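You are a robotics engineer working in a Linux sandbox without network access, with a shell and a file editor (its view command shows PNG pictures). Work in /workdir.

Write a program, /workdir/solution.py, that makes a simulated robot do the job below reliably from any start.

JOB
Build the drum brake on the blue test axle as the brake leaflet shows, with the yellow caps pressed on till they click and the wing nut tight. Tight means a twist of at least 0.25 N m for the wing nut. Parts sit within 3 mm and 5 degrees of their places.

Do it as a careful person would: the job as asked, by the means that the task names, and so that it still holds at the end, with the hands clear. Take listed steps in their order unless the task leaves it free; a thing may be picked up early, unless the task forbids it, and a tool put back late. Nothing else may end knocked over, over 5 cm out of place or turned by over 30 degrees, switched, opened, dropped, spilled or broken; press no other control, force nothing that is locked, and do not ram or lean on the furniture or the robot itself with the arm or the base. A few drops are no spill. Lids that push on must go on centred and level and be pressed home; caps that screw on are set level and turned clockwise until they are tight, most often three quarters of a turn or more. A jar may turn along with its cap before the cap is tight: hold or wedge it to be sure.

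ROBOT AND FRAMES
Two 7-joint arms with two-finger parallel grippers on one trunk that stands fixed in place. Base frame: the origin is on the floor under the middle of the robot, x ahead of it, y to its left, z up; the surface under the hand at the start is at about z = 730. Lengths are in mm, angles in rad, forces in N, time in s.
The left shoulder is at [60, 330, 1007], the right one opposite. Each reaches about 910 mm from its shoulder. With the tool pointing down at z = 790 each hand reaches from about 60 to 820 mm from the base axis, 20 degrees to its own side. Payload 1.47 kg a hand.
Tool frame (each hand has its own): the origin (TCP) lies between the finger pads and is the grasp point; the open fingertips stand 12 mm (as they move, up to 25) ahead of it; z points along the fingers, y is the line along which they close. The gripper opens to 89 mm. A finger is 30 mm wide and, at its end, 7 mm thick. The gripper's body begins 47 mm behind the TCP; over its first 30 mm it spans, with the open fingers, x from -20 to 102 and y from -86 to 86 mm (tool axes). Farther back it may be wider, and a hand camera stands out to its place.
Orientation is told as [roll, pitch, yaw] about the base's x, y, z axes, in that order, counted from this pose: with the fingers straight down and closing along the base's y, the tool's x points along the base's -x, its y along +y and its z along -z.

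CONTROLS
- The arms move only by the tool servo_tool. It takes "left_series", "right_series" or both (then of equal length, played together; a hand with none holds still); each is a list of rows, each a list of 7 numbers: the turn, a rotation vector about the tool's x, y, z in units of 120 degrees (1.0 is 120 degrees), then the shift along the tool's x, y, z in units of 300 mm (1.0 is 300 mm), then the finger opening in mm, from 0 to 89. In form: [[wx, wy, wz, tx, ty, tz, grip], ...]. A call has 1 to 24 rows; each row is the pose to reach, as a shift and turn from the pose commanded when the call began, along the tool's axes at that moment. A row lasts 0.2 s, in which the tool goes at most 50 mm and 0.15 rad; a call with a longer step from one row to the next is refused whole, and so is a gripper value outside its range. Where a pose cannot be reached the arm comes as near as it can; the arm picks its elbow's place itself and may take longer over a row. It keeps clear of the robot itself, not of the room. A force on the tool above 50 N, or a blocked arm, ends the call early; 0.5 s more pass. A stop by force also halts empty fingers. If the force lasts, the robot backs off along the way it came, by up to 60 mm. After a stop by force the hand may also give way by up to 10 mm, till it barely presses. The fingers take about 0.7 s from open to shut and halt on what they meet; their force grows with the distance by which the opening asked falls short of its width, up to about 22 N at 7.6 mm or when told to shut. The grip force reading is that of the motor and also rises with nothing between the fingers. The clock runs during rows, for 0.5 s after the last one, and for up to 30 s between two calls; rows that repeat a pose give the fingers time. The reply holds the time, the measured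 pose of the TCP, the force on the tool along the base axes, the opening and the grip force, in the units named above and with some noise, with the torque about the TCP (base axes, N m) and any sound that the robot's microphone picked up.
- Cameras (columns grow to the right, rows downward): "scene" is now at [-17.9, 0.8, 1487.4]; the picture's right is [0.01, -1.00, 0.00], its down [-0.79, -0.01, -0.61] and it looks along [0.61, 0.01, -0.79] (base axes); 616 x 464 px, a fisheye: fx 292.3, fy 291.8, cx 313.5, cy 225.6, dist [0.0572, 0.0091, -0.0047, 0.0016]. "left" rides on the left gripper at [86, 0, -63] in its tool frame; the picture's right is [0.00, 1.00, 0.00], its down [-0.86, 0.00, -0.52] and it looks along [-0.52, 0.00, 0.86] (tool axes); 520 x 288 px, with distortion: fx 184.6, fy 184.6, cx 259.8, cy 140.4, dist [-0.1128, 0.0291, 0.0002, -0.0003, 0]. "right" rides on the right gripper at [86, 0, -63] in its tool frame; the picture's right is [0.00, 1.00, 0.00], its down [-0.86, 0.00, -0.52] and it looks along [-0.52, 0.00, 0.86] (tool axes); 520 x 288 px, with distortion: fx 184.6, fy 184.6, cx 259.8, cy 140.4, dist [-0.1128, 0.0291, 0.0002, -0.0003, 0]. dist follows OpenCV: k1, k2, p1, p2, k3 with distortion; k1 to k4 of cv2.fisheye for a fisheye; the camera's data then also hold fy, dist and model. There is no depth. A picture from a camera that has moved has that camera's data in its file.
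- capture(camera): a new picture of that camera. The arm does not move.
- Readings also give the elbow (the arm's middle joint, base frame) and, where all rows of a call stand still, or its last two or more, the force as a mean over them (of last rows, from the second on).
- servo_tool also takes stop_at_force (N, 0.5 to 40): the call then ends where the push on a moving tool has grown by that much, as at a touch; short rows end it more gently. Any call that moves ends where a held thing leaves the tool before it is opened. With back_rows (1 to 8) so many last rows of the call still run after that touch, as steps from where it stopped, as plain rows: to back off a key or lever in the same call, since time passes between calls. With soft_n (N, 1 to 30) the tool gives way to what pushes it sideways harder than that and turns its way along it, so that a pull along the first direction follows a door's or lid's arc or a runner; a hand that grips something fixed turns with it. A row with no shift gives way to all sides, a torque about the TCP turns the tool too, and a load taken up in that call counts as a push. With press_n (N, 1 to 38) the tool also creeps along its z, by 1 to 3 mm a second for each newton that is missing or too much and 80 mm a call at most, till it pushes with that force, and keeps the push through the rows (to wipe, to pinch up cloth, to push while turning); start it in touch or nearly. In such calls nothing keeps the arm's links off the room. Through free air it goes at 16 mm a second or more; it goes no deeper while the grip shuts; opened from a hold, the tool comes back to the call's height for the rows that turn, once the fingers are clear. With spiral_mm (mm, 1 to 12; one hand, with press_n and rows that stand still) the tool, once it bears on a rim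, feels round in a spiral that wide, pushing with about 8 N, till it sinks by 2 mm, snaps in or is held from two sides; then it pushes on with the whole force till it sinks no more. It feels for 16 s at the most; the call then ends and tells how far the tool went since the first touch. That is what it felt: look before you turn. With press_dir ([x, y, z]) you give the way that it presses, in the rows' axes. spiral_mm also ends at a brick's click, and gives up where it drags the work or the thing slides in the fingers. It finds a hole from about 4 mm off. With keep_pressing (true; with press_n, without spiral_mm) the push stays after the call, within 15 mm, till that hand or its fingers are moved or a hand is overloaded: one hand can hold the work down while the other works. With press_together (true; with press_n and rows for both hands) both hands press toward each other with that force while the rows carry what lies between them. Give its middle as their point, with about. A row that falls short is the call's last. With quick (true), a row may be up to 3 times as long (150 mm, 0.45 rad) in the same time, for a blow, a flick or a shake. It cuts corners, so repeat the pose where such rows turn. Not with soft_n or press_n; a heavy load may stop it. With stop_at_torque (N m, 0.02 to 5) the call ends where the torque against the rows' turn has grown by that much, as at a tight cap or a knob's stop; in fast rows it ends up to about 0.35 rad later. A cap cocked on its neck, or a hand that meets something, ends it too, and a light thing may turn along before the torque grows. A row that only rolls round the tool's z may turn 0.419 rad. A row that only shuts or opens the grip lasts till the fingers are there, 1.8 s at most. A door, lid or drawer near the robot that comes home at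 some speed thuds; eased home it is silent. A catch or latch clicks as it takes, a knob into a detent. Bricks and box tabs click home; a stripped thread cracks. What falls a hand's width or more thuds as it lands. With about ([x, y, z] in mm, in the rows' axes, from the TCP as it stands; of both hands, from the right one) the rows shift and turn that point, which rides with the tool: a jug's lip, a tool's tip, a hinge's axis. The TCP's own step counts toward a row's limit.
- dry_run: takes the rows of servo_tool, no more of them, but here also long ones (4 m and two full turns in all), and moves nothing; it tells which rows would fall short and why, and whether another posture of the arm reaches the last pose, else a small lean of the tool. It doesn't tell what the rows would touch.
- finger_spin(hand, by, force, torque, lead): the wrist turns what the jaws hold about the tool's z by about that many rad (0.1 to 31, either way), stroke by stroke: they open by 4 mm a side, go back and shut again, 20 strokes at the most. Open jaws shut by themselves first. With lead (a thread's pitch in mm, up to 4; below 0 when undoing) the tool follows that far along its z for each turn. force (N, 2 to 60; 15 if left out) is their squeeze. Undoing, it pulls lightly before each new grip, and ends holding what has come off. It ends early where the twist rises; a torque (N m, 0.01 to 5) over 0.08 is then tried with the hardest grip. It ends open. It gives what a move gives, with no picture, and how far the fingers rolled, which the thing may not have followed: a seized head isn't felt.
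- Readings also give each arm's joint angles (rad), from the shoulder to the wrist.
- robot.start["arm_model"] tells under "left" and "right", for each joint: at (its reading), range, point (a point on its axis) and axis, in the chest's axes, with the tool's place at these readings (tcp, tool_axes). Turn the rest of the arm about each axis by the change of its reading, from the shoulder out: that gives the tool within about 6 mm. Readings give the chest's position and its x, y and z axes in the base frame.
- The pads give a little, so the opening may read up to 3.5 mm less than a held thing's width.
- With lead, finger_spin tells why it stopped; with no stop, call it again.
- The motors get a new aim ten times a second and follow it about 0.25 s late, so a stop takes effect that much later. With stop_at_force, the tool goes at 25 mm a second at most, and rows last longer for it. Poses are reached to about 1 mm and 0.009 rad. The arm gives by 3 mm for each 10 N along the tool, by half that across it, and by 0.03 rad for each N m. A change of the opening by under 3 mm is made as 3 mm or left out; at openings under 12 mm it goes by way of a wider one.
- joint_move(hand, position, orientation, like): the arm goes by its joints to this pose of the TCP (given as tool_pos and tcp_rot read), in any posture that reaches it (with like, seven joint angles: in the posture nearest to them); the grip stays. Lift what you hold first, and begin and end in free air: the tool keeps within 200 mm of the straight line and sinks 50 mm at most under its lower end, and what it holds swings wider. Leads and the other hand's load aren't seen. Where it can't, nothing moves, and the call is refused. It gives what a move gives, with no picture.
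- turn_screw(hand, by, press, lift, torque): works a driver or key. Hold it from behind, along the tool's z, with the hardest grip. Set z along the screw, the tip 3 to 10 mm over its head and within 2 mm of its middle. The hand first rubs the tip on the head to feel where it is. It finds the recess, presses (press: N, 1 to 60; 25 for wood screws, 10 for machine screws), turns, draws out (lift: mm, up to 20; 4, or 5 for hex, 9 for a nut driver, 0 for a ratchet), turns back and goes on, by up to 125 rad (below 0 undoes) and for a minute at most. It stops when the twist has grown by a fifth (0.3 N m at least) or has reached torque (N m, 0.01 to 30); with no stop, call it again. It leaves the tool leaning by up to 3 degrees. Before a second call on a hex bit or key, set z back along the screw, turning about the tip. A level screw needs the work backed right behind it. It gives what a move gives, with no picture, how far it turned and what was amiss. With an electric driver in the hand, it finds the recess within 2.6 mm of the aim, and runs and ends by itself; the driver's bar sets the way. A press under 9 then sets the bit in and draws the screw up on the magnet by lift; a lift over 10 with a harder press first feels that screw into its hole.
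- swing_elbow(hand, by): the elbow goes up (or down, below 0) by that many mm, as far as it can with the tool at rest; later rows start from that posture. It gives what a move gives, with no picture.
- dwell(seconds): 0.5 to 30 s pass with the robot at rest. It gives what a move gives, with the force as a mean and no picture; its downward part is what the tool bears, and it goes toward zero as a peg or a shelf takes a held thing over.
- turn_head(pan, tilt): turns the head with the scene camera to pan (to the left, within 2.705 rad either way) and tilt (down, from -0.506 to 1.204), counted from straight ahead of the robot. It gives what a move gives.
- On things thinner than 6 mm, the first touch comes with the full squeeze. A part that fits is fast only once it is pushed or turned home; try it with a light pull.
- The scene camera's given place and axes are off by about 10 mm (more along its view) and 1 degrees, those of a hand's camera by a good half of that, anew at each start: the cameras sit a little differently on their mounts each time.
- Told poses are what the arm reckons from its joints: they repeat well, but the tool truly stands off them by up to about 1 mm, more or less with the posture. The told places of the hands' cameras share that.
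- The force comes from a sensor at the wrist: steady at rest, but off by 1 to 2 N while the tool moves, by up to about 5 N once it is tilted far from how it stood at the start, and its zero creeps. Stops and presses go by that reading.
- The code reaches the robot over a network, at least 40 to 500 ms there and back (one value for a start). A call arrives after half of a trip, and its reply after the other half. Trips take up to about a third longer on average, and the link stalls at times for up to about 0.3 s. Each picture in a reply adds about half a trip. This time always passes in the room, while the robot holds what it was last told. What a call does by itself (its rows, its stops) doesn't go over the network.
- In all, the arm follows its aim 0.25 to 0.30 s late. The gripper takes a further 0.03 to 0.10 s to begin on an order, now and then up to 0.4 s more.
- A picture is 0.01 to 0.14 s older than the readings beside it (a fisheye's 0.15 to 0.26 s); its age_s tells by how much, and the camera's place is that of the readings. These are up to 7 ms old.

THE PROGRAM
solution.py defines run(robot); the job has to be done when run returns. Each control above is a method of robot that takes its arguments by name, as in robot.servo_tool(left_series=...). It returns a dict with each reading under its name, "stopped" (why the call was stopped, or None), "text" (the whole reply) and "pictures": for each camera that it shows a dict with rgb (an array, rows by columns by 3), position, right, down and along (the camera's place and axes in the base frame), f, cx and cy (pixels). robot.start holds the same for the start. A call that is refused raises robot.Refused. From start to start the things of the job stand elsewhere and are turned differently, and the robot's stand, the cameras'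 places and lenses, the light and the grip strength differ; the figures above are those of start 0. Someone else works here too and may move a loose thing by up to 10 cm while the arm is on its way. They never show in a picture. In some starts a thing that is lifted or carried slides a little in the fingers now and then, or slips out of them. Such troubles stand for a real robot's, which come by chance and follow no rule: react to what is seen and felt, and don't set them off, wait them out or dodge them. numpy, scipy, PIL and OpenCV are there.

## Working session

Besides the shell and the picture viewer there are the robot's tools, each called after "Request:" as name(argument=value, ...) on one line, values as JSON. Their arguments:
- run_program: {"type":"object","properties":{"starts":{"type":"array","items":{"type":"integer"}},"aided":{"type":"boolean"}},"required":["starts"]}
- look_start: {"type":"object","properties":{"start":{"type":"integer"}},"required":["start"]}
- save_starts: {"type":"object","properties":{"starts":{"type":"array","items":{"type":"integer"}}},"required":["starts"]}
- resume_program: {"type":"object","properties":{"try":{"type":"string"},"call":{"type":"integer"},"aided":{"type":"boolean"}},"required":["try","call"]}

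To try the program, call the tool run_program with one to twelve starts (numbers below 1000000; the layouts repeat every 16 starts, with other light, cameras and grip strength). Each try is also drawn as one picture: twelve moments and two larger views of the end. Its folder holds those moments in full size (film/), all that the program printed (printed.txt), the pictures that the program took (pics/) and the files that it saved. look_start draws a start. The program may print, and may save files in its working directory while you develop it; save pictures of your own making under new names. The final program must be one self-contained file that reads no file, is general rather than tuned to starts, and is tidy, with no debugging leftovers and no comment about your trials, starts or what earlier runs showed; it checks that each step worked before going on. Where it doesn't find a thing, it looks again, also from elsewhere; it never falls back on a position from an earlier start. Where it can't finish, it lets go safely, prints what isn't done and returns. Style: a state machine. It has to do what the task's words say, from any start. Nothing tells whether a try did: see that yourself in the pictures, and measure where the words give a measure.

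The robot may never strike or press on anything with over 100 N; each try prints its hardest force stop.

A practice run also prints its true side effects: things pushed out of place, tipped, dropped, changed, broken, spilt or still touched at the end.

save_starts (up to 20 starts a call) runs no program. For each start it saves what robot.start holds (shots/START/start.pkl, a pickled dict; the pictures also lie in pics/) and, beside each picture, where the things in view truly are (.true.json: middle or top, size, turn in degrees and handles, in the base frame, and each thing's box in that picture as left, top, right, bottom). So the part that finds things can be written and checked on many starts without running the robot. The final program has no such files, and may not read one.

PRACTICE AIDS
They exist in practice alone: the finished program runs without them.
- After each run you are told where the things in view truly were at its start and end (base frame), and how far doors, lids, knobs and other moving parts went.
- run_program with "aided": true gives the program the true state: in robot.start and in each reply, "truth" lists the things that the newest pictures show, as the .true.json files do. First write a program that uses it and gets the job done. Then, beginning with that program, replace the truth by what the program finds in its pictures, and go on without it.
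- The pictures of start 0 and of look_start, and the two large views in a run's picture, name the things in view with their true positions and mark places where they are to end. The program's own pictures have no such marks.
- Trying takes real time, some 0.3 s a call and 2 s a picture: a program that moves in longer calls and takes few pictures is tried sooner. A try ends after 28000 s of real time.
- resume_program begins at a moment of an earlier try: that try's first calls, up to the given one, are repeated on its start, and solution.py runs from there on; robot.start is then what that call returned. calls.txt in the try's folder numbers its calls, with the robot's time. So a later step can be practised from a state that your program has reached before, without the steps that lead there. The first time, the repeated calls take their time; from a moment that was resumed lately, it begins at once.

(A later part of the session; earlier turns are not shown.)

```bash
cd /workdir/dev; cat p10_geom.py p20_parts.py
```

```text
import copy
import math
from collections import Counter, namedtuple
from functools import cache, cached_property

import cv2
import numpy as np
from scipy import ndimage
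from scipy.spatial.transform import Rotation

# ---------------------------------------------------------------------------
# Geometry.  A pose is a 4 x 4 matrix; lengths are in mm, angles in rad.
# ---------------------------------------------------------------------------

PI = math.pi
DOWN = np.diag([-1.0, 1.0, -1.0])
UP = np.array([0.0, 0.0, 1.0])


def rad(degrees):
    return math.radians(degrees)


def wrap(angle, period=2 * PI):
    return (angle + period / 2) % period - period / 2


def unit(v):
    return v / np.maximum(np.linalg.norm(v, axis=-1, keepdims=True), 1e-9)


def turn(vector):
    return cv2.Rodrigues(np.array(vector, float))[0]


def rx(a):
    return turn([a, 0, 0])


def ry(a):
    return turn([0, a, 0])


def rz(a):
    return turn([0, 0, a])


def turn_vector(R):
    return Rotation.from_matrix(R).as_rotvec()


def pose(p=(0, 0, 0), R=None):
    T = np.eye(4)
    T[:3, 3] = p
    if R is not None:
        T[:3, :3] = R
    return T


def inv(T):
    return pose(-T[:3, :3].T @ T[:3, 3], T[:3, :3].T)


def apply(T, points):
    return np.asarray(points, float) @ T[:3, :3].T + T[:3, 3]


def shifted(T, by):
    return pose(T[:3, 3] + by, T[:3, :3])


def heading(v):
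    return math.atan2(v[1], v[0])


def tilt(T):
    return math.acos(np.clip(T[2, 2], -1, 1))


# ---------------------------------------------------------------------------
# Solids.  A shape knows its outline from any eye point and what hides it.
# ---------------------------------------------------------------------------

# How each material shows, as a mix of streaks in (redder, bluer) than the table:
# start, end, width, then brightness, its spread and the streak's share.
TONES = {
    'wood': [((0, 0), (0.08, -0.055), 0.027, 0, 0.27, 1), ((-0.01, 0.02), (0.08, -0.06), 0.03, -0.55, 0.35, 0.1)],
    'steel': [((-0.16, 0.3), (-0.11, 0.22), 0.028, 0.05, 0.4, 0.6), ((-0.11, 0.22), (0.05, -0.08), 0.03, -0.6, 0.45, 0.4),
              ((-0.16, 0.3), (-0.4, 0.52), 0.04, -0.7, 0.45, 0.15)],
    'dark': [((-0.14, 0.28), (0.02, 0.05), 0.035, -0.85, 0.35, 1)],
    'brass': [((-0.02, -0.12), (0.11, -0.6), 0.05, -0.25, 0.35, 1), ((-0.15, 0.15), (-0.02, -0.12), 0.05, -0.1, 0.45, 0.15)],
    'yellow': [((0, -0.3), (0.06, -1.05), 0.065, 0.22, 0.25, 1)],
    'red': [((0.3, 0.2), (0.75, 0), 0.09, -0.5, 0.5, 1)],
    'brown': [((0.02, 0.13), (0.28, -0.14), 0.035, -0.3, 0.32, 1)],
    'blue': [((-0.25, 0.43), (-0.54, 0.61), 0.04, -0.2, 0.4, 1)],
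}


def along_segment(a, b, step):
    n = max(1, round(float(np.linalg.norm(b - a)) / step + 0.013))
    return a + (np.arange(n)[:, None] + 0.5) / n * (b - a)


def in_polygon(polygon, u, v):
    inside = np.zeros(u.shape, bool)
    for (u0, v0), (u1, v1) in zip(polygon, np.roll(polygon, -1, 0)):
        if v0 != v1:
            inside ^= ((v0 > v) != (v1 > v)) & (u < u0 + (v - v0) * (u1 - u0) / (v1 - v0))
    return inside


def sharp_corners(polygon):
    ahead = unit(np.roll(polygon, -1, 0) - polygon)
    return (ahead * np.roll(ahead, 1, 0)).sum(1) < math.cos(rad(35))


class Turned:
    """A counter-clockwise (radius, height) profile swept round z, in full or along an arc."""

    def __init__(self, tone, profile, at=(0, 0, 0), R=None, arc=None):
        self.tone, self.profile, self.T, self.arc = tone, np.array(profile, float), pose(at, R), arc

    def corners(self):
        r, z = self.profile[:, 0].max(), self.profile[:, 1]
        a = np.linspace(*(self.arc or (0, 2 * PI)), 25)
        return np.array([[k * math.cos(t), k * math.sin(t), h] for t in a
                         for k in (r, self.profile[:, 0].min()) for h in (z.min(), z.max())])

    def covers(self, angle):
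        return True if self.arc is None else (angle - self.arc[0]) % (2 * PI) < self.arc[1] - self.arc[0]

    def contains(self, p):
        return (in_polygon(self.profile, np.hypot(p[..., 0], p[..., 1]) + 1e-6, p[..., 2])
                & self.covers(np.arctan2(p[..., 1], p[..., 0])))

    def sides(self):
        return [(a, b) for a, b in zip(self.profile, np.roll(self.profile, -1, 0)) if a[0] + b[0] > 0]

    def ring(self, r, step):
        a0, a1 = self.arc or (0, 2 * PI)
        a = along_segment(np.array([a0]), np.array([a1]), min(step / max(r, 0.1), 0.6))[:, 0]
        return np.cos(a), np.sin(a)

    def creases(self, step):
        for (r, z), sharp in zip(self.profile, sharp_corners(self.profile)):
            if r > 0 and sharp:
                c, s = self.ring(r, step)
                yield np.c_[r * c, r * s, z + 0 * c], np.c_[-s, c, 0 * c]
        for angle in self.arc or ():
            plane = np.array([[math.cos(angle), math.sin(angle), 0], [0, 0, 1]])
            for a, b in self.sides():
                p = along_segment(a, b, step) @ plane
                yield p, np.tile(unit(b - a) @ plane, (len(p), 1))

    def skin(self, step):
        for a, b in self.sides():
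            d = unit(b - a)
            for r, z in along_segment(a, b, step):
                c, s = self.ring(r, step)
                yield np.c_[r * c, r * s, z + 0 * c], np.c_[d[1] * c, d[1] * s, -d[0] + 0 * c]

    def limbs(self, eye, step):
        """The lines along which the curved faces turn away from the eye."""
        rows = [np.c_[p, np.tile(unit(b - a), (len(p), 1))] for a, b in self.sides() if b[1] > a[1]
                for p in [along_segment(a, b, step)]]
        r, z, dr, dz = np.tile(np.vstack(rows), (2, 1)).T
        cosine = (r + dr * (eye[2] - z) / dz) / max(math.hypot(eye[0], eye[1]), 1e-6)
        angle = heading(eye) + np.repeat([1, -1], len(r) // 2) * np.arccos(np.clip(cosine, -1, 1))
        c, s = np.cos(angle), np.sin(angle)
        return np.c_[r * c, r * s, z], np.c_[dr * c, dr * s, dz], (np.abs(cosine) < 1) & self.covers(angle)


class Slab:
    """A counter-clockwise outline drawn out along z."""

    def __init__(self, tone, outline, z0, z1, at=(0, 0, 0), R=None):
        self.tone, self.outline, self.z, self.T = tone, np.array(outline, float), (z0, z1), pose(at, R)

    def corners(self):
        return np.array([[x, y, z] for x, y in self.outline for z in self.z])

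    def contains(self, p):
        return in_polygon(self.outline, p[..., 0], p[..., 1]) & (p[..., 2] > self.z[0]) & (p[..., 2] < self.z[1])

    def creases(self, step):
        for a, b, sharp in zip(self.outline, np.roll(self.outline, -1, 0), sharp_corners(self.outline)):
            lines = [(np.r_[a, z], np.r_[b, z]) for z in self.z]
            for u, v in lines + [(np.r_[a, self.z[0]], np.r_[a, self.z[1]])] * int(sharp):
                p = along_segment(u, v, step)
                yield p, np.tile(unit(v - u), (len(p), 1))

    def skin(self, step):
        low, high = self.outline.min(0), self.outline.max(0)
        x, y = np.meshgrid(*[along_segment(low[[k]], high[[k]], step)[:, 0] for k in (0, 1)])
        face = np.c_[x.ravel(), y.ravel()][in_polygon(self.outline, x.ravel(), y.ravel())]
        for z, sign in zip(self.z, (-1, 1)):
            yield np.c_[face, np.full(len(face), z)], np.tile(sign * UP, (len(face), 1))
        for a, b in zip(self.outline, np.roll(self.outline, -1, 0)):
            d, p = unit(b - a), along_segment(a, b, step)
            for z in along_segment(np.array(self.z[:1]), np.array(self.z[1:]), step)[:, 0]:
                yield np.c_[p, np.full(len(p), z)], np.tile([d[1], -d[0], 0], (len(p), 1))

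    def limbs(self, eye, step):
        return np.zeros((0, 3)), np.zeros((0, 3)), np.zeros(0, bool)


def rod(tone, r, z0, z1, bore=0.0, **where):
    return Turned(tone, [(bore, z0), (r, z0), (r, z1), (bore, z1)], **where)


def pin(tone, r, z0, z1, **where):
    """A rod with a ball end."""
    dome = [(r * math.cos(a), z1 - r + r * math.sin(a)) for a in np.radians([0, 30, 60])]
    return Turned(tone, [(0, z0), (r, z0), *dome, (0, z1)], **where)


def block(tone, x0, x1, y0, y1, z0, z1, **where):
    return Slab(tone, [(x0, y0), (x1, y0), (x1, y1), (x0, y1)], z0, z1, **where)


class Shape:
    CELL = 0.5

    def __init__(self, *solids, step=2.0):
        self.solids, self.step, self.aspects = solids, step, {}
        corners = np.vstack([apply(s.T, s.corners()) for s in solids])
        self.low, self.high = corners.min(0), corners.max(0)
        self.middle = (self.low + self.high) / 2
        self.radius = float(np.linalg.norm(corners - self.middle, axis=1).max())

    @cached_property
    def grid(self):
        """Which cells lie well inside the shape."""
        origin = self.low - 2 * self.CELL
        grid = np.zeros(np.ceil((self.high - origin) / self.CELL).astype(int) + 3, bool)
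        for solid in self.solids:
            corners = (apply(solid.T, solid.corners()) - origin) / self.CELL
            box = tuple(slice(max(0, int(a) - 1), min(n, int(b) + 2))
                        for a, b, n in zip(corners.min(0), corners.max(0), grid.shape))
            cells = np.moveaxis(np.mgrid[box], 0, -1)
            grid[box] |= solid.contains(apply(inv(solid.T), origin + (cells + 0.5) * self.CELL))
        return ndimage.binary_erosion(grid)

    def filled(self, points):
        cells = np.floor((points - self.low) / self.CELL + 2).astype(int)
        cells = np.clip(cells, 0, np.array(self.grid.shape) - 1)
        return self.grid[cells[..., 0], cells[..., 1], cells[..., 2]]

    def hides(self, points, eye):
        """Which points the shape hides from the eye, all in the shape's own frame."""
        rays = unit(eye - points)
        nearest = ((self.middle - points) * rays).sum(1)
        miss = np.linalg.norm(points + nearest[:, None] * rays - self.middle, axis=1)
        hidden = np.zeros(len(points), bool)
        near = np.flatnonzero((miss < self.radius) & (nearest > -self.radius))
        if len(near):
            steps = np.r_[np.arange(0, 12, 0.6), np.arange(12, 2 * self.radius, 1.2)]
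            reach = np.maximum(nearest[near] - self.radius, 0)[:, None] + steps
            hidden[near] = self.filled(points[near, None] + reach[..., None] * rays[near, None]).any(1)
        return hidden

    def gathered(self, pieces):
        points, vectors, tones = [], [], []
        for solid in self.solids:
            for p, v in pieces(solid):
                points.append(apply(solid.T, p))
                vectors.append(v @ solid.T[:3, :3].T)
                tones += [list(TONES).index(solid.tone)] * len(p)
        return np.vstack(points), np.vstack(vectors), np.array(tones)

    @cached_property
    def creases(self):
        return self.gathered(lambda solid: solid.creases(self.step))[:2]

    @cached_property
    def skin(self):
        """Points spread over the surface, with their normals and tones."""
        return self.gathered(lambda solid: solid.skin(1.3 * self.step))

    def lines(self, eye):
        points, tangents = ([a] for a in self.creases)
        real = [np.ones(len(points[0]), bool)]
        for solid in self.solids:
            p, t, ok = solid.limbs(apply(inv(solid.T), eye), self.step)
            points.append(apply(solid.T, p))
            tangents.append(t @ solid.T[:3, :3].T)
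            real.append(ok)
        return np.vstack(points), np.vstack(tangents), np.concatenate(real)

    def outline(self, eye):
        """Points and directions of all edges that the eye sees."""
        points, tangents, real = self.lines(eye)
        real[real] = ~self.hides(points[real], eye)
        return points[real], tangents[real]

    def aspect(self, direction):
        """Samples of the edges and the surface that show from about that direction, around the middle."""
        key = tuple(np.rint(3 * unit(direction)).astype(int))
        if key not in self.aspects:
            toward = unit(np.array(key, float) + [0.03, 0.02, 0])
            eye, shuffle = self.middle + 220 * toward, np.random.default_rng(0).permutation
            points, tangents, real = self.lines(eye)
            edge = shuffle(np.flatnonzero(real))[:350]
            lengths = np.linalg.norm(np.cross(tangents, toward), axis=1) * self.step * real.sum() / len(edge)
            edge = edge[~self.hides(points[edge], eye)]
            spots, normals, tones = self.skin
            facing = (normals * unit(eye - spots)).sum(1)
            face = shuffle(np.flatnonzero(facing > 0.1))[:200]
            areas = facing * (1.3 * self.step) ** 2 * (facing > 0.1).sum() / len(face)
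            face = face[~self.hides(spots[face], eye)]
            self.aspects[key] = (points[edge] - self.middle, tangents[edge], lengths[edge],
                                 spots[face] - self.middle, tones[face], areas[face])
        return self.aspects[key]


# ---------------------------------------------------------------------------
# The things of the job.  The axle's frame has its origin at the foot of the
# axle, x toward the torque pin and y toward the anchor pins.
# ---------------------------------------------------------------------------

TABLE = 730.0
AXLE_TOP = 108.0
TORQUE_PIN = (78.0, 0.0, 0.0)
BUSH = (0.0, -42.0, 0.0)


def anchor(side):
    return np.array([13.0 * side, 42.0, 0.0])


def shoe_shape(side, lining):
    def arc(a, b):
        return (rad(a), rad(b)) if side > 0 else (rad(180 - b), rad(180 - a))

    toe = np.array([(5.2, -50), (13.9, -48.6), (11.2, -33.2), (5.2, -33.2)]) * [side, 1]
    posts = [solid for y in (-22, 22) for solid in (rod('steel', 4.9, 9.3, 13.6, at=(34 * side, y, 0)),
                                                    pin('steel', 2.3, 13.6, 22, at=(34 * side, y, 0)))]
    return Shape(rod('steel', 9.5, 5, 21.8, 4.45, at=anchor(side)),
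                 rod('steel', 48, 6, 9.3, 34, arc=arc(-74, 61)),
                 rod('steel', 50.9, 0, 21.7, 48, arc=arc(-74, 57)),
                 rod(lining, 54.9, 2, 19.7, 50.9, arc=arc(-64, 50)),
                 Slab('steel', toe[::side], 3, 18.8), *posts)


WING = [(11.2, 2), (21, 12), (24.3, 21), (22.4, 25.4), (16.6, 24.8), (9.5, 11)]

SHAPES = {
    'base': Shape(block('blue', -61.1, 91, -56.9, 56.9, 0, 8), rod('blue', 17.7, 8, 29.7),
                  rod('steel', 5.9, 29.7, AXLE_TOP), rod('blue', 7.9, 8, 29.5, at=TORQUE_PIN),
                  pin('steel', 3.9, 29.5, 46.3, at=TORQUE_PIN),
                  *[rod('steel', 5.8, 8, 11.8, at=(x, y, 0)) for x in (-50, 80) for y in (-46, 46)], step=2.5),
    'board': Shape(block('wood', -112, 112, -88, 88, 0, 10), rod('wood', 15, 10, 34, 7, at=(-73.3, 63.2, 0)),
                   *[solid for x, r in ((-38, 3.5), (-12, 3.5), (-88, 4.9))
                     for solid in (rod('wood', r + 3.2, 10, 18, at=(x, 0, 0)), rod('wood', r, 18, 23, at=(x, 0, 0)))],
                   step=2.5),
    'plate': Shape(Turned('steel', [(6.35, 0), (65.8, 0), (65.8, 7.7), (63.6, 7.7), (63.6, 5), (13.8, 5),
                                    (13.8, 16), (6.35, 16)]),
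                   rod('brass', 10.7, 0, 6.6, 6.9, at=BUSH), rod('steel', 9.3, 0, 5.5, 4.4, at=TORQUE_PIN),
                   block('steel', 65, 72, -7.7, 7.7, 0, 5.5),
                   *[solid for side in (-1, 1) for solid in (rod('steel', 7, 5, 10, at=anchor(side)),
                                                             pin('steel', 3.9, 10, 38.4, at=anchor(side)))], step=2.5),
    'cam': Shape(rod('steel', 5.7, 0, 22), rod('steel', 9.7, 22, 23.6), block('steel', -3.8, 3.8, -9.7, 9.7, 23.6, 43.8),
                 step=1.5),
    'leading shoe': shoe_shape(1, 'brown'),
    'trailing shoe': shoe_shape(-1, 'dark'),
    'spring': Shape(rod('brass', 4.7, -23.7, 23.7, R=ry(PI / 2)),
                    *[rod('brass', 5.5, -0.9, 0.9, 3.2, at=(x, 0, 0)) for x in (-34, 34)], step=1.5),
    'link': Shape(block('dark', -6, 6, -6, 6, 0, 2.7), *[rod('dark', 8.5, 0, 2.7, 4.7, at=(x, 0, 0)) for x in (-13, 13)],
                  step=1.5),
    'cap': Shape(Turned('yellow', [(4.2, 0), (7.3, 0), (7.3, 9.6), (5.4, 12), (0, 12), (0, 9), (4.2, 9)]), step=1.2),
    'sleeve': Shape(rod('steel', 10.9, 0, 27.8, 6.5), step=1.5),
    'drum': Shape(rod('red', 62.1, 0, 38.8, 56.8), rod('red', 14.9, 33.3, 51.6, 6.5),
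                  *[block('red', 13.5, 57.2, -5.5, 5.5, 33.3, 38.7, R=rz(rad(90 + 72 * k))) for k in range(5)], step=2.5),
    'washer': Shape(rod('brass', 14.8, 0, 2.5, 6.6), step=1.5),
    'nut': Shape(rod('steel', 11.4, 0, 10.9, 6.2), *[Slab('steel', WING, -2, 2, R=rz(a) @ rx(PI / 2)) for a in (0, PI)],
                 step=1.5),
}


def resting(down):
    """The turn that brings a direction of a thing straight down."""
    down = unit(np.array(down, float) + [1e-6, 0, 0])
    return turn(unit(np.cross(down, -UP)) * math.acos(np.clip(-down[2], -1, 1)))


class Kind:
    """What is known of a kind of part.

    It looks the same after 1/spins of a turn (0: any turn) and, with flips, upside down.  downs are its
    directions that may point down at rest.  A grip is a middle, the line of closing and the width;
    bites tell how far past that middle the fingertips may go, the best first.  Let go within the angle
    topple of a resting pose, it falls into it."""

    def __init__(self, name, spins, flips, downs, grips, bites, topple):
        self.topple = topple
        self.name, self.shape, self.spins, self.grips, self.bites = name, SHAPES[name], spins, grips, bites
        self.tone = np.bincount(self.shape.skin[2]).argmax()
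        self.rests = [resting(down) for down in downs]
        self.flips = [np.eye(3), rx(PI)][:1 + flips]
        self.twins = [rz(2 * PI * k / (spins or 24)) @ flip for flip in self.flips for k in range(spins or 24)]

    def about_middle(self, R):
        return pose(self.shape.middle - R @ self.shape.middle, R)

    def apart(self, A, B):
        """How far the points of the part lie apart at two poses, at most, if what looks alike counts as alike."""
        points = self.shape.creases[0][::7] - self.shape.middle
        shift = apply(A, self.shape.middle) - apply(B, self.shape.middle)
        turns = np.array(self.twins)
        if not self.spins:
            turns = np.array([flip @ rz(heading(M[:2, 0] + M[1::-1, 1] * [1, -1]))
                              for flip in self.flips for M in [(B[:3, :3] @ flip).T @ A[:3, :3]]])
        return float(np.linalg.norm(shift + points @ (A[:3, :3] - B[:3, :3] @ turns).swapaxes(1, 2), axis=2).max(1).min())

    def levelled(self, R):
        """The nearest turn at which the part stands on one of its ends."""
        return resting(R[:, 2] * -np.sign(R[2, 2] + 1e-9)) @ R

    def depth(self, R):
        """How far the part reaches below its middle when turned by R."""
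        return float(-((np.vstack([self.shape.skin[0], self.shape.creases[0]]) - self.shape.middle) @ R[2]).min())

    def headings(self, rest):
        """The turns about the vertical that make a resting part look different."""
        period = 2 * PI
        if abs(rest[2, 2]) > 0.99:
            period = period / self.spins if self.spins else 0.01
        return [rz(a) @ rest for a in np.linspace(0, period, math.ceil(period * self.shape.radius / 5.5), endpoint=False)]


def round_grips(z, width, step=15, first=0.0):
    return [((0, 0, z), rz(rad(a))[:, 0], width) for a in np.arange(first, 180, step)]


def shoe_grips(side):
    return [((50.1 * side, 0, 17), (1, 0, 0), 9.7), ((50 * side, 0, 10.85), (0, 0, 1), 21.7),
            *[(50.1 * out + z * UP, out, 9.7) for z in (17, 3) for out in [np.array([0.56 * side, -0.83, 0])]]]


UPRIGHT = (0, 0, -1)
KINDS = {kind.name: kind for kind in (
    Kind('plate', 1, False, [UPRIGHT, (0, -0.27, 0.96)], round_grips(12, 27.6, 45, 22.5), (3, 1.5), 0.6),
    Kind('cam', 2, False, [UPRIGHT, (0.96, 0, 0.28), (0.98, 0, -0.19), (0, 1, 0), (0.8, 0.6, 0), (0.8, -0.6, 0)],
         [((0, 0, 36), (1, 0, 0), 7.6), ((0, 0, 36), (0, 1, 0), 19.4)], (6, 3), 0),
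    *[Kind(name, 1, False, [UPRIGHT, UP, (1, 0, 0), (-1, 0, 0)], shoe_grips(side), (2, 4), 0.4)
      for name, side in (('leading shoe', 1), ('trailing shoe', -1))],
    Kind('spring', 2, True, [UPRIGHT, (0, 0.55, -0.83), (0, -0.55, -0.83)],
         [((0, 0, 0), (1, 0, 0), 79), *[((x, 0, 0), rx(rad(a))[:, 1], 9.4) for x in (0, -10, 10) for a in range(-60, 61, 20)]],
         (3.6,), 0),
    Kind('link', 2, True, [UPRIGHT], [((0, 0, 1.35), (0, 1, 0), 17), ((0, 0, 1.35), (1, 0, 0), 43)], (2.3, 1.05), 0.6),
    Kind('cap', 0, False, [UPRIGHT, (1, 0, 0), UP], round_grips(5.5, 14.6), (3, 1.5), 0.6),
    Kind('sleeve', 0, True, [UPRIGHT, (1, 0, 0)], [grip for z in (13.9, 20, 7.8) for grip in round_grips(z, 21.8, 20)], (2, 5), 0.4),
    Kind('drum', 5, False, [UPRIGHT, UP], round_grips(45, 29.8, 18), (4,), 0.6),
    Kind('washer', 0, True, [UPRIGHT], round_grips(1.25, 29.6), (2.2, 0.95), 0.6),
    Kind('nut', 2, False, [UPRIGHT, (0, 0.84, 0.54), (0, 1, 0), UP],
         [*[((0, 0, 6), rz(rad(a))[:, 1], 22.8) for a in (0, -16, 16)], ((0, 0, 21), (1, 0, 0), 48.6)], (3, 1.5), 0.6))}

# The steps of the leaflet.  seat: where the part goes in the axle's frame; catches: the heights above
# that at which it may catch on a pin; fall: from how high it may be let go; lean: how far the tool may lean.
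Step = namedtuple('Step', 'name carrier seat catches fall lean')
STEPS = [Step('plate', 'axle', (0, 0, 30), (78, 16.3), 3, 0.3),
         Step('cam', 'plate', (0, -42, 15), (21.6,), 12, 1.0),
         Step('leading shoe', 'plate', (0, 0, 35), (28.4, 20.8), 4, 0.45),
         Step('trailing shoe', 'plate', (0, 0, 35), (28.4, 20.8), 4, 0.45),
         Step('spring', 'shoes', (0, -22, 50), (), 12, 0.01),
         Step('spring', 'shoes', (0, 22, 50), (), 12, 0.01),
         Step('link', 'plate', (0, 42, 57), (11.4,), 4, 0.25),
         Step('cap', 'plate', (13, 42, 60), (8.4,), 0, 0.45),
         Step('cap', 'plate', (-13, 42, 60), (8.4,), 0, 0.45),
         Step('sleeve', 'axle', (0, 0, 46), (62,), 25, 0.45),
         Step('drum', 'axle', (0, 0, 40), (34.7, 17), 4, 0.3),
         Step('washer', 'axle', (0, 0, 92), (16,), 8, 0.45),
         Step('nut', 'axle', (0, 0, 94.5), (13.5,), 0, 0.01)]
THREAD, PITCH = 10.5, 1.8
```

```bash
cd /workdir/dev; cat p30_camera.py p35_base.py
```

```text
# ---------------------------------------------------------------------------
# The gripper, as boxes in the tool's frame.
# ---------------------------------------------------------------------------

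LENS = pose([86, 0, -63], Rotation.from_matrix([[0, -0.8556, -0.5177], [1, 0, 0], [0, -0.5177, 0.8556]]).as_matrix())
SIGHT = unit(LENS[:3, :3] @ [0, -0.18, 1])
STEEP = math.atan2(-SIGHT[0], SIGHT[2])
WIDE = 89.0


def fingertip(opening):
    """How far the fingertips stand ahead of the TCP."""
    return math.sqrt(55 ** 2 - (opening / 2 - 9) ** 2) - 29.9


def finger_boxes(opening):
    tip, pad = fingertip(opening), opening / 2
    layers = ((15, 0, 6.5, 0, 8), (16, 0, 13.3, 8, 41), (16, 0, 20, 41, 48), (16, 0, 27, 48, 55),
              (18, -5, 34, 55, 58), (18, -5, 41, 58, 75))
    return np.array([[(-x, min(side * (pad + y0), side * (pad + y1)), tip - z1),
                      (x, max(side * (pad + y0), side * (pad + y1)), tip - z0)]
                     for x, y0, y1, z0, z1 in layers for side in (-1, 1)])


BODY_BOXES = np.array([[(-24, -52, -110), (30, 52, -46.5)], [(30, -24, -110), (104, 24, -62)],
                       [(-50, -55, -300), (70, 55, -110)]], float)


def box_corners(boxes):
    return np.stack([boxes[:, [i, j, k], [0, 1, 2]] for i in (0, 1) for j in (0, 1) for k in (0, 1)], 1)


# ---------------------------------------------------------------------------
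# Pictures and model fitting.
# ---------------------------------------------------------------------------

BINS = 8


def bin_of(normals):
    return np.rint(np.arctan2(normals[:, 1], normals[:, 0]) * BINS / PI).astype(int) % BINS


class Picture:
    def __init__(self, data, hand=None):
        self.hand = hand
        self.opening = hand.width if hand else None
        self.told = pose(data['position'], Rotation.from_matrix(
            np.column_stack([data['right'], data['down'], data['along']])).as_matrix())
        self.focal = np.array([data['f'], data.get('fy', data['f'])], float)
        self.centre = np.array([data['cx'], data['cy']], float)
        self.dist = np.array(data['dist'], float)
        self.rgb = cv2.GaussianBlur(np.asarray(data['rgb'], np.float32), (0, 0), 0.6)
        self.size = np.array(self.rgb.shape[1::-1])

    def logs(self):
        """For each pixel: how red, how blue and how bright it is, as logarithms."""
        r, g, b = np.moveaxis(np.log(self.rgb + 4), 2, 0)
        return np.dstack([r - g, b - g, g])

    @cached_property
    def colours(self):
        """The logs as they differ from those of the wooden table, which takes out the cast of the light."""
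        return self.logs() - (self.hand.wood if self.hand else wood_colour([self]))

    @property
    def camera(self):
        return self.told @ self.hand.mount if self.hand else self.told

    @property
    def eye(self):
        return self.camera[:3, 3]

    @property
    def tool(self):
        return self.told @ inv(LENS)

    def pixels(self, local):
        """Where points given in the axes of a hand's camera show."""
        k1, k2, p1, p2, _ = self.dist
        depth = np.maximum(local[..., 2], 1.0)
        x, y = local[..., 0] / depth, local[..., 1] / depth
        r2 = np.minimum(x * x + y * y, 6.0)
        gain = 1 + k1 * r2 + k2 * r2 * r2
        return self.centre + self.focal * np.stack([x * gain + 2 * p1 * x * y + p2 * (r2 + 2 * x * x),
                                                    y * gain + 2 * p2 * x * y + p1 * (r2 + 2 * y * y)], -1)

    @cached_property
    def tones(self):
        """For each material, the log of how likely it is to give each pixel."""
        hue, bright = self.colours[..., :2], self.colours[..., 2]
        likely = np.full((len(TONES), *bright.shape), 0.15, np.float32)
        for layer, streaks in zip(likely, TONES.values()):
            for start, end, width, level, spread, share in streaks:
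                way, off = np.float32(end) - np.float32(start), hue - np.float32(start)
                off -= np.clip(off @ way / (way @ way), 0, 1)[..., None] * way
                layer += (share / (2 * PI * width * spread * (math.hypot(*way) + 2.5 * width))
                          * np.exp(-0.5 * ((off[..., 0] ** 2 + off[..., 1] ** 2) / width ** 2 + ((bright - level) / spread) ** 2)))
        return np.log(likely).astype(np.float16)

    @cached_property
    def contrasts(self):
        """For each of the BINS directions, how clearly an edge runs across it near each pixel."""
        dx, dy = (cv2.Sobel(self.rgb, cv2.CV_32F, *order, scale=1 / 8) for order in ((1, 0), (0, 1)))
        xx, xy, yy = (dx * dx).sum(2), (dx * dy).sum(2), (dy * dy).sum(2)
        layers = []
        for angle in np.arange(BINS) * PI / BINS:
            c, s = math.cos(angle), math.sin(angle)
            power = c * c * xx + 2 * c * s * xy + s * s * yy
            layer = power / (power + 50) * (power / (xx + yy + 1e-3)) ** 4
            layers.append(cv2.GaussianBlur(cv2.dilate(layer, np.ones((3, 3))), (0, 0), 0.8) - 0.5 * cv2.blur(layer, (15, 15)))
        return np.array(layers, np.float16)

    def project(self, points):
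        return self.pixels(apply(inv(self.camera), points))

    def rays(self, pixels):
        plain = ((np.asarray(pixels, float) - self.centre) / self.focal).reshape(-1, 1, 2)
        if self.hand:
            flat = cv2.undistortPointsIter(plain, np.eye(3), self.dist, None, None, (cv2.TERM_CRITERIA_COUNT, 30, 0))
        else:
            flat = cv2.fisheye.undistortPoints(plain, np.eye(3), self.dist)
        return unit(np.c_[flat[:, 0], np.ones(len(flat))] @ self.camera[:3, :3].T)

    def on_level(self, pixels, z):
        rays = self.rays(pixels)
        return self.eye + rays * ((z - self.eye[2]) / np.minimum(rays[:, 2:], -0.05))

    @cached_property
    def unmasked(self):
        """The pixels that the hand's own fingers leave free."""
        mask = np.zeros(self.rgb.shape[:2], np.uint8)
        mask[2:-2, 2:-2] = 1
        for corners in box_corners(finger_boxes(self.opening) + [[-0.5], [0.5]]):
            outline = self.project(apply(self.tool, corners))
            cv2.fillConvexPoly(mask, cv2.convexHull(np.rint(outline).astype(np.int32)), 0)
        return mask > 0

    def lookup(self, image, pixels):
        cells = np.clip(np.rint(pixels).astype(int), 0, self.size - 1)
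        return image[cells[..., 1], cells[..., 0]]

    def sees(self, pixels):
        return self.lookup(self.unmasked, pixels)

    def shows(self, points):
        """Which points of the room lie in the picture and clear of the fingers."""
        return self.sees(self.project(points)) & ((points - self.eye) @ self.camera[:3, 2] > 20)

    def hidden(self, points, things):
        hidden = np.zeros(len(points), bool)
        for shape, T in things:
            back = inv(T)
            hidden[~hidden] = shape.hides(apply(back, points[~hidden]), apply(back, self.eye))
        return hidden

    def outline(self, shape, T, others=()):
        """The edges of a thing that show in this picture: points and directions in its own frame."""
        points, tangents = shape.outline(apply(inv(T), self.eye))
        world = apply(T, points)
        shown = self.shows(world)
        shown[shown] = ~self.hidden(world[shown], others)
        return points[shown], tangents[shown]

    def across(self, T, points, tangents):
        """The pixels of edge points, the edges' normals there and their lengths in pixels for each mm."""
        pixels = self.project(apply(T, points))
        along = (self.project(apply(T, points + 0.1 * tangents)) - pixels) * 10
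        return pixels, unit(along) @ [[0, 1], [-1, 0]], np.linalg.norm(along, axis=1)

    def nearest_edges(self, pixels, normals, reach):
        """How far along each normal the likeliest edge lies, and how clear it is."""
        steps = np.arange(-reach - 1, reach + 1.01, 0.25)
        line = pixels[:, None] + steps[:, None] * normals[:, None]
        side = (normals @ [[0, 1], [-1, 0]])[:, None]
        profile = sum(cv2.remap(self.rgb, (line + k * side).astype(np.float32), None, cv2.INTER_LINEAR,
                                borderMode=cv2.BORDER_REPLICATE) for k in (-1, 0, 1)) / 3
        slope = np.linalg.norm(profile[:, 4:] - profile[:, :-4], axis=2)
        before, here, after, steps = slope[:, :-2], slope[:, 1:-1], slope[:, 2:], steps[3:-3]
        merit = np.where((here >= before) & (here > after), here / (here + 8) * np.exp(-2 * (steps / reach) ** 2), 0)
        best = np.arange(len(pixels)), merit.argmax(1)
        a, b, c = before[best], here[best], after[best]
        offset = steps[best[1]] + 0.25 * np.clip(0.5 * (a - c) / np.minimum(a - 2 * b + c, -1e-6), -1, 1)
        return offset, np.where(merit[best] > 0, b * b / (b * b + 36), 0)


def wood_colour(pictures):
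    logs = np.vstack([picture.logs()[::3, ::3].reshape(-1, 3) for picture in pictures])
    warmth = logs[:, 0] - logs[:, 1]
    bright = logs[:, 2] > np.percentile(logs[:, 2], 95) - 1
    return np.median(logs[bright & (warmth > 0.2) & (warmth < 0.95)], 0)


def twist(vector):
    return pose(vector[:3], turn(vector[3:]))


def untwist(T):
    return np.r_[T[:3, 3], turn_vector(T[:3, :3])]


MOUNT_SPREAD = np.array([6, 6, 12, 0.015, 0.015, 0.015])
EDGE_WEIGHT = 1.0


def fit(shape, T, pictures, spread, others=(), reaches=(3, 2, 1.5, 1.5), frame=None, calibrate=None):
    """Moves a thing's pose till its edges lie on those of the pictures.

    spread tells how far it may shift along and turn about the axes of frame (by default the room's, at the
    thing's middle).  With calibrate, that hand's camera mount is fitted along with it."""
    frame = pose(apply(T, shape.middle)) if frame is None else frame
    held, change = inv(frame) @ T, np.eye(4)
    stiffness = 1 / np.r_[spread, MOUNT_SPREAD] ** 2
    free = 12 if calibrate else 6
    for step, reach in enumerate(reaches):
        pivot = frame @ change
        T = pivot @ held
        if step % 2 == 0:
            outlines = [picture.outline(shape, T, others) for picture in pictures]
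        normal = np.diag(stiffness)
        pull = -stiffness * np.r_[untwist(change), untwist(calibrate.mount if calibrate else np.eye(4))]
        for picture, (points, tangents) in zip(pictures, outlines):
            if len(points) < 4:
                continue
            pixels, normals, length = picture.across(T, points, tangents)
            offset, weight = picture.nearest_edges(pixels, normals, reach)
            weight *= EDGE_WEIGHT * np.minimum(1, length * shape.step / 2) / (1 + (2.5 * offset / reach) ** 2)
            local = apply(inv(picture.camera) @ T, points)
            gain = np.column_stack([((picture.pixels(local + 0.01 * axis) - pixels) * normals).sum(1) * 100
                                    for axis in np.eye(3)])
            own = gain @ picture.camera[:3, :3].T @ pivot[:3, :3]
            slopes = np.hstack([own, np.cross(apply(held, points), own), -gain, -np.cross(local, gain)])
            normal += slopes.T @ (slopes * weight[:, None])
            pull += slopes.T @ (weight * offset)
        move = np.linalg.solve(normal[:free, :free], pull[:free])
        change = change @ twist(move[:6])
        if calibrate:
            calibrate.mount = calibrate.mount @ twist(move[6:])
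    return frame @ change @ held


# ---------------------------------------------------------------------------
# Finding the blue base, which also serves to calibrate the hands' cameras.
# ---------------------------------------------------------------------------

FOOT = Shape(SHAPES['base'].solids[0], step=4.0)
LEVEL = np.array([1, 1, 0.01, 1e-4, 1e-4, 1])


def blue_patches(picture):
    """The blue patches of about the base's size, the best first: pose and outline in the picture."""
    red, blue, _ = np.moveaxis(picture.colours, 2, 0)
    mask = cv2.morphologyEx((blue - red > 0.72).astype(np.uint8), cv2.MORPH_CLOSE, np.ones((3, 3)))
    found = []
    for contour in cv2.findContours(mask, cv2.RETR_EXTERNAL, cv2.CHAIN_APPROX_NONE)[0]:
        if cv2.contourArea(contour) > 60:
            points = picture.on_level(contour[:, 0], TABLE + 8)
            middle, sides, angle = cv2.minAreaRect(points[:, :2].astype(np.float32))
            misfit = abs(math.log(max(sides) / 152)) + abs(math.log((min(sides) + 1) / 114))
            if misfit < 1.0 and 150 < middle[0] < 900 and abs(middle[1]) < 700:
                found.append((misfit, pose([*middle, TABLE], rz(rad(angle + 90 * (sides[1] > sides[0])))), contour))
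    return [entry[1:] for entry in sorted(found, key=lambda entry: entry[0])]


def edge_match(shape, T, pictures, others=(), reach=1.0):
    """The share of a thing's edges that the pictures bear out, and the length of those in view in pixels."""
    met = total = 0.0
    for picture in pictures:
        points, tangents = picture.outline(shape, T, others)
        if len(points):
            pixels, normals, length = picture.across(T, points, tangents)
            offset, weight = picture.nearest_edges(pixels, normals, reach + 0.5)
            met += (weight * length / (1 + (offset / reach) ** 4)).sum() * shape.step
            total += length.sum() * shape.step
    return met / max(total, 1), total


def calibrate(hand, pictures, near):
    """Fits the base and the hand's camera mount to views from all round; gives the axle's frame or None."""
    hand.mount, hand.wood = np.eye(4), wood_colour(pictures)
    guesses, stencils = [], []
    for picture in pictures:
        for T, contour in blue_patches(picture):
            if np.linalg.norm(T[:3, 3] - near) < 70:
                stencil = copy.copy(picture)
                stencil.rgb = cv2.GaussianBlur(cv2.fillConvexPoly(np.zeros_like(picture.rgb), cv2.convexHull(contour),
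                                                                  (200, 200, 200)), (0, 0), 1.0)
                guesses.append(T)
                stencils.append(stencil)
                break
    if len(guesses) < 3:
        return None
    yaws = np.array([heading(T[:, 0]) for T in guesses])
    usual = np.angle(np.exp(2j * yaws).sum()) / 2
    rough = pose(np.median([T[:3, 3] for T in guesses], 0), rz(usual + np.median(wrap(yaws - usual, PI))))
    centring = pose(-FOOT.middle * [1, 1, 0])
    rough = fit(FOOT, rough @ centring, stencils, LEVEL * [20, 20, 1, 1, 1, 0.2], reaches=(25, 18, 12, 8, 5, 3),
                calibrate=hand) @ inv(centring)
    base = SHAPES['base']
    T = max((rough @ pose(R=rz(a)) @ centring for a in (0, PI)),
            key=lambda T: edge_match(base, T, pictures, reach=2.5)[0])
    T = fit(base, T, pictures, LEVEL * [5, 5, 1, 1, 1, 0.05], reaches=(3, 3, 2, 2, 1.5, 1.5, 1.2, 1.2), calibrate=hand)
    return T if edge_match(base, T, pictures)[0] > 0.4 else None
```

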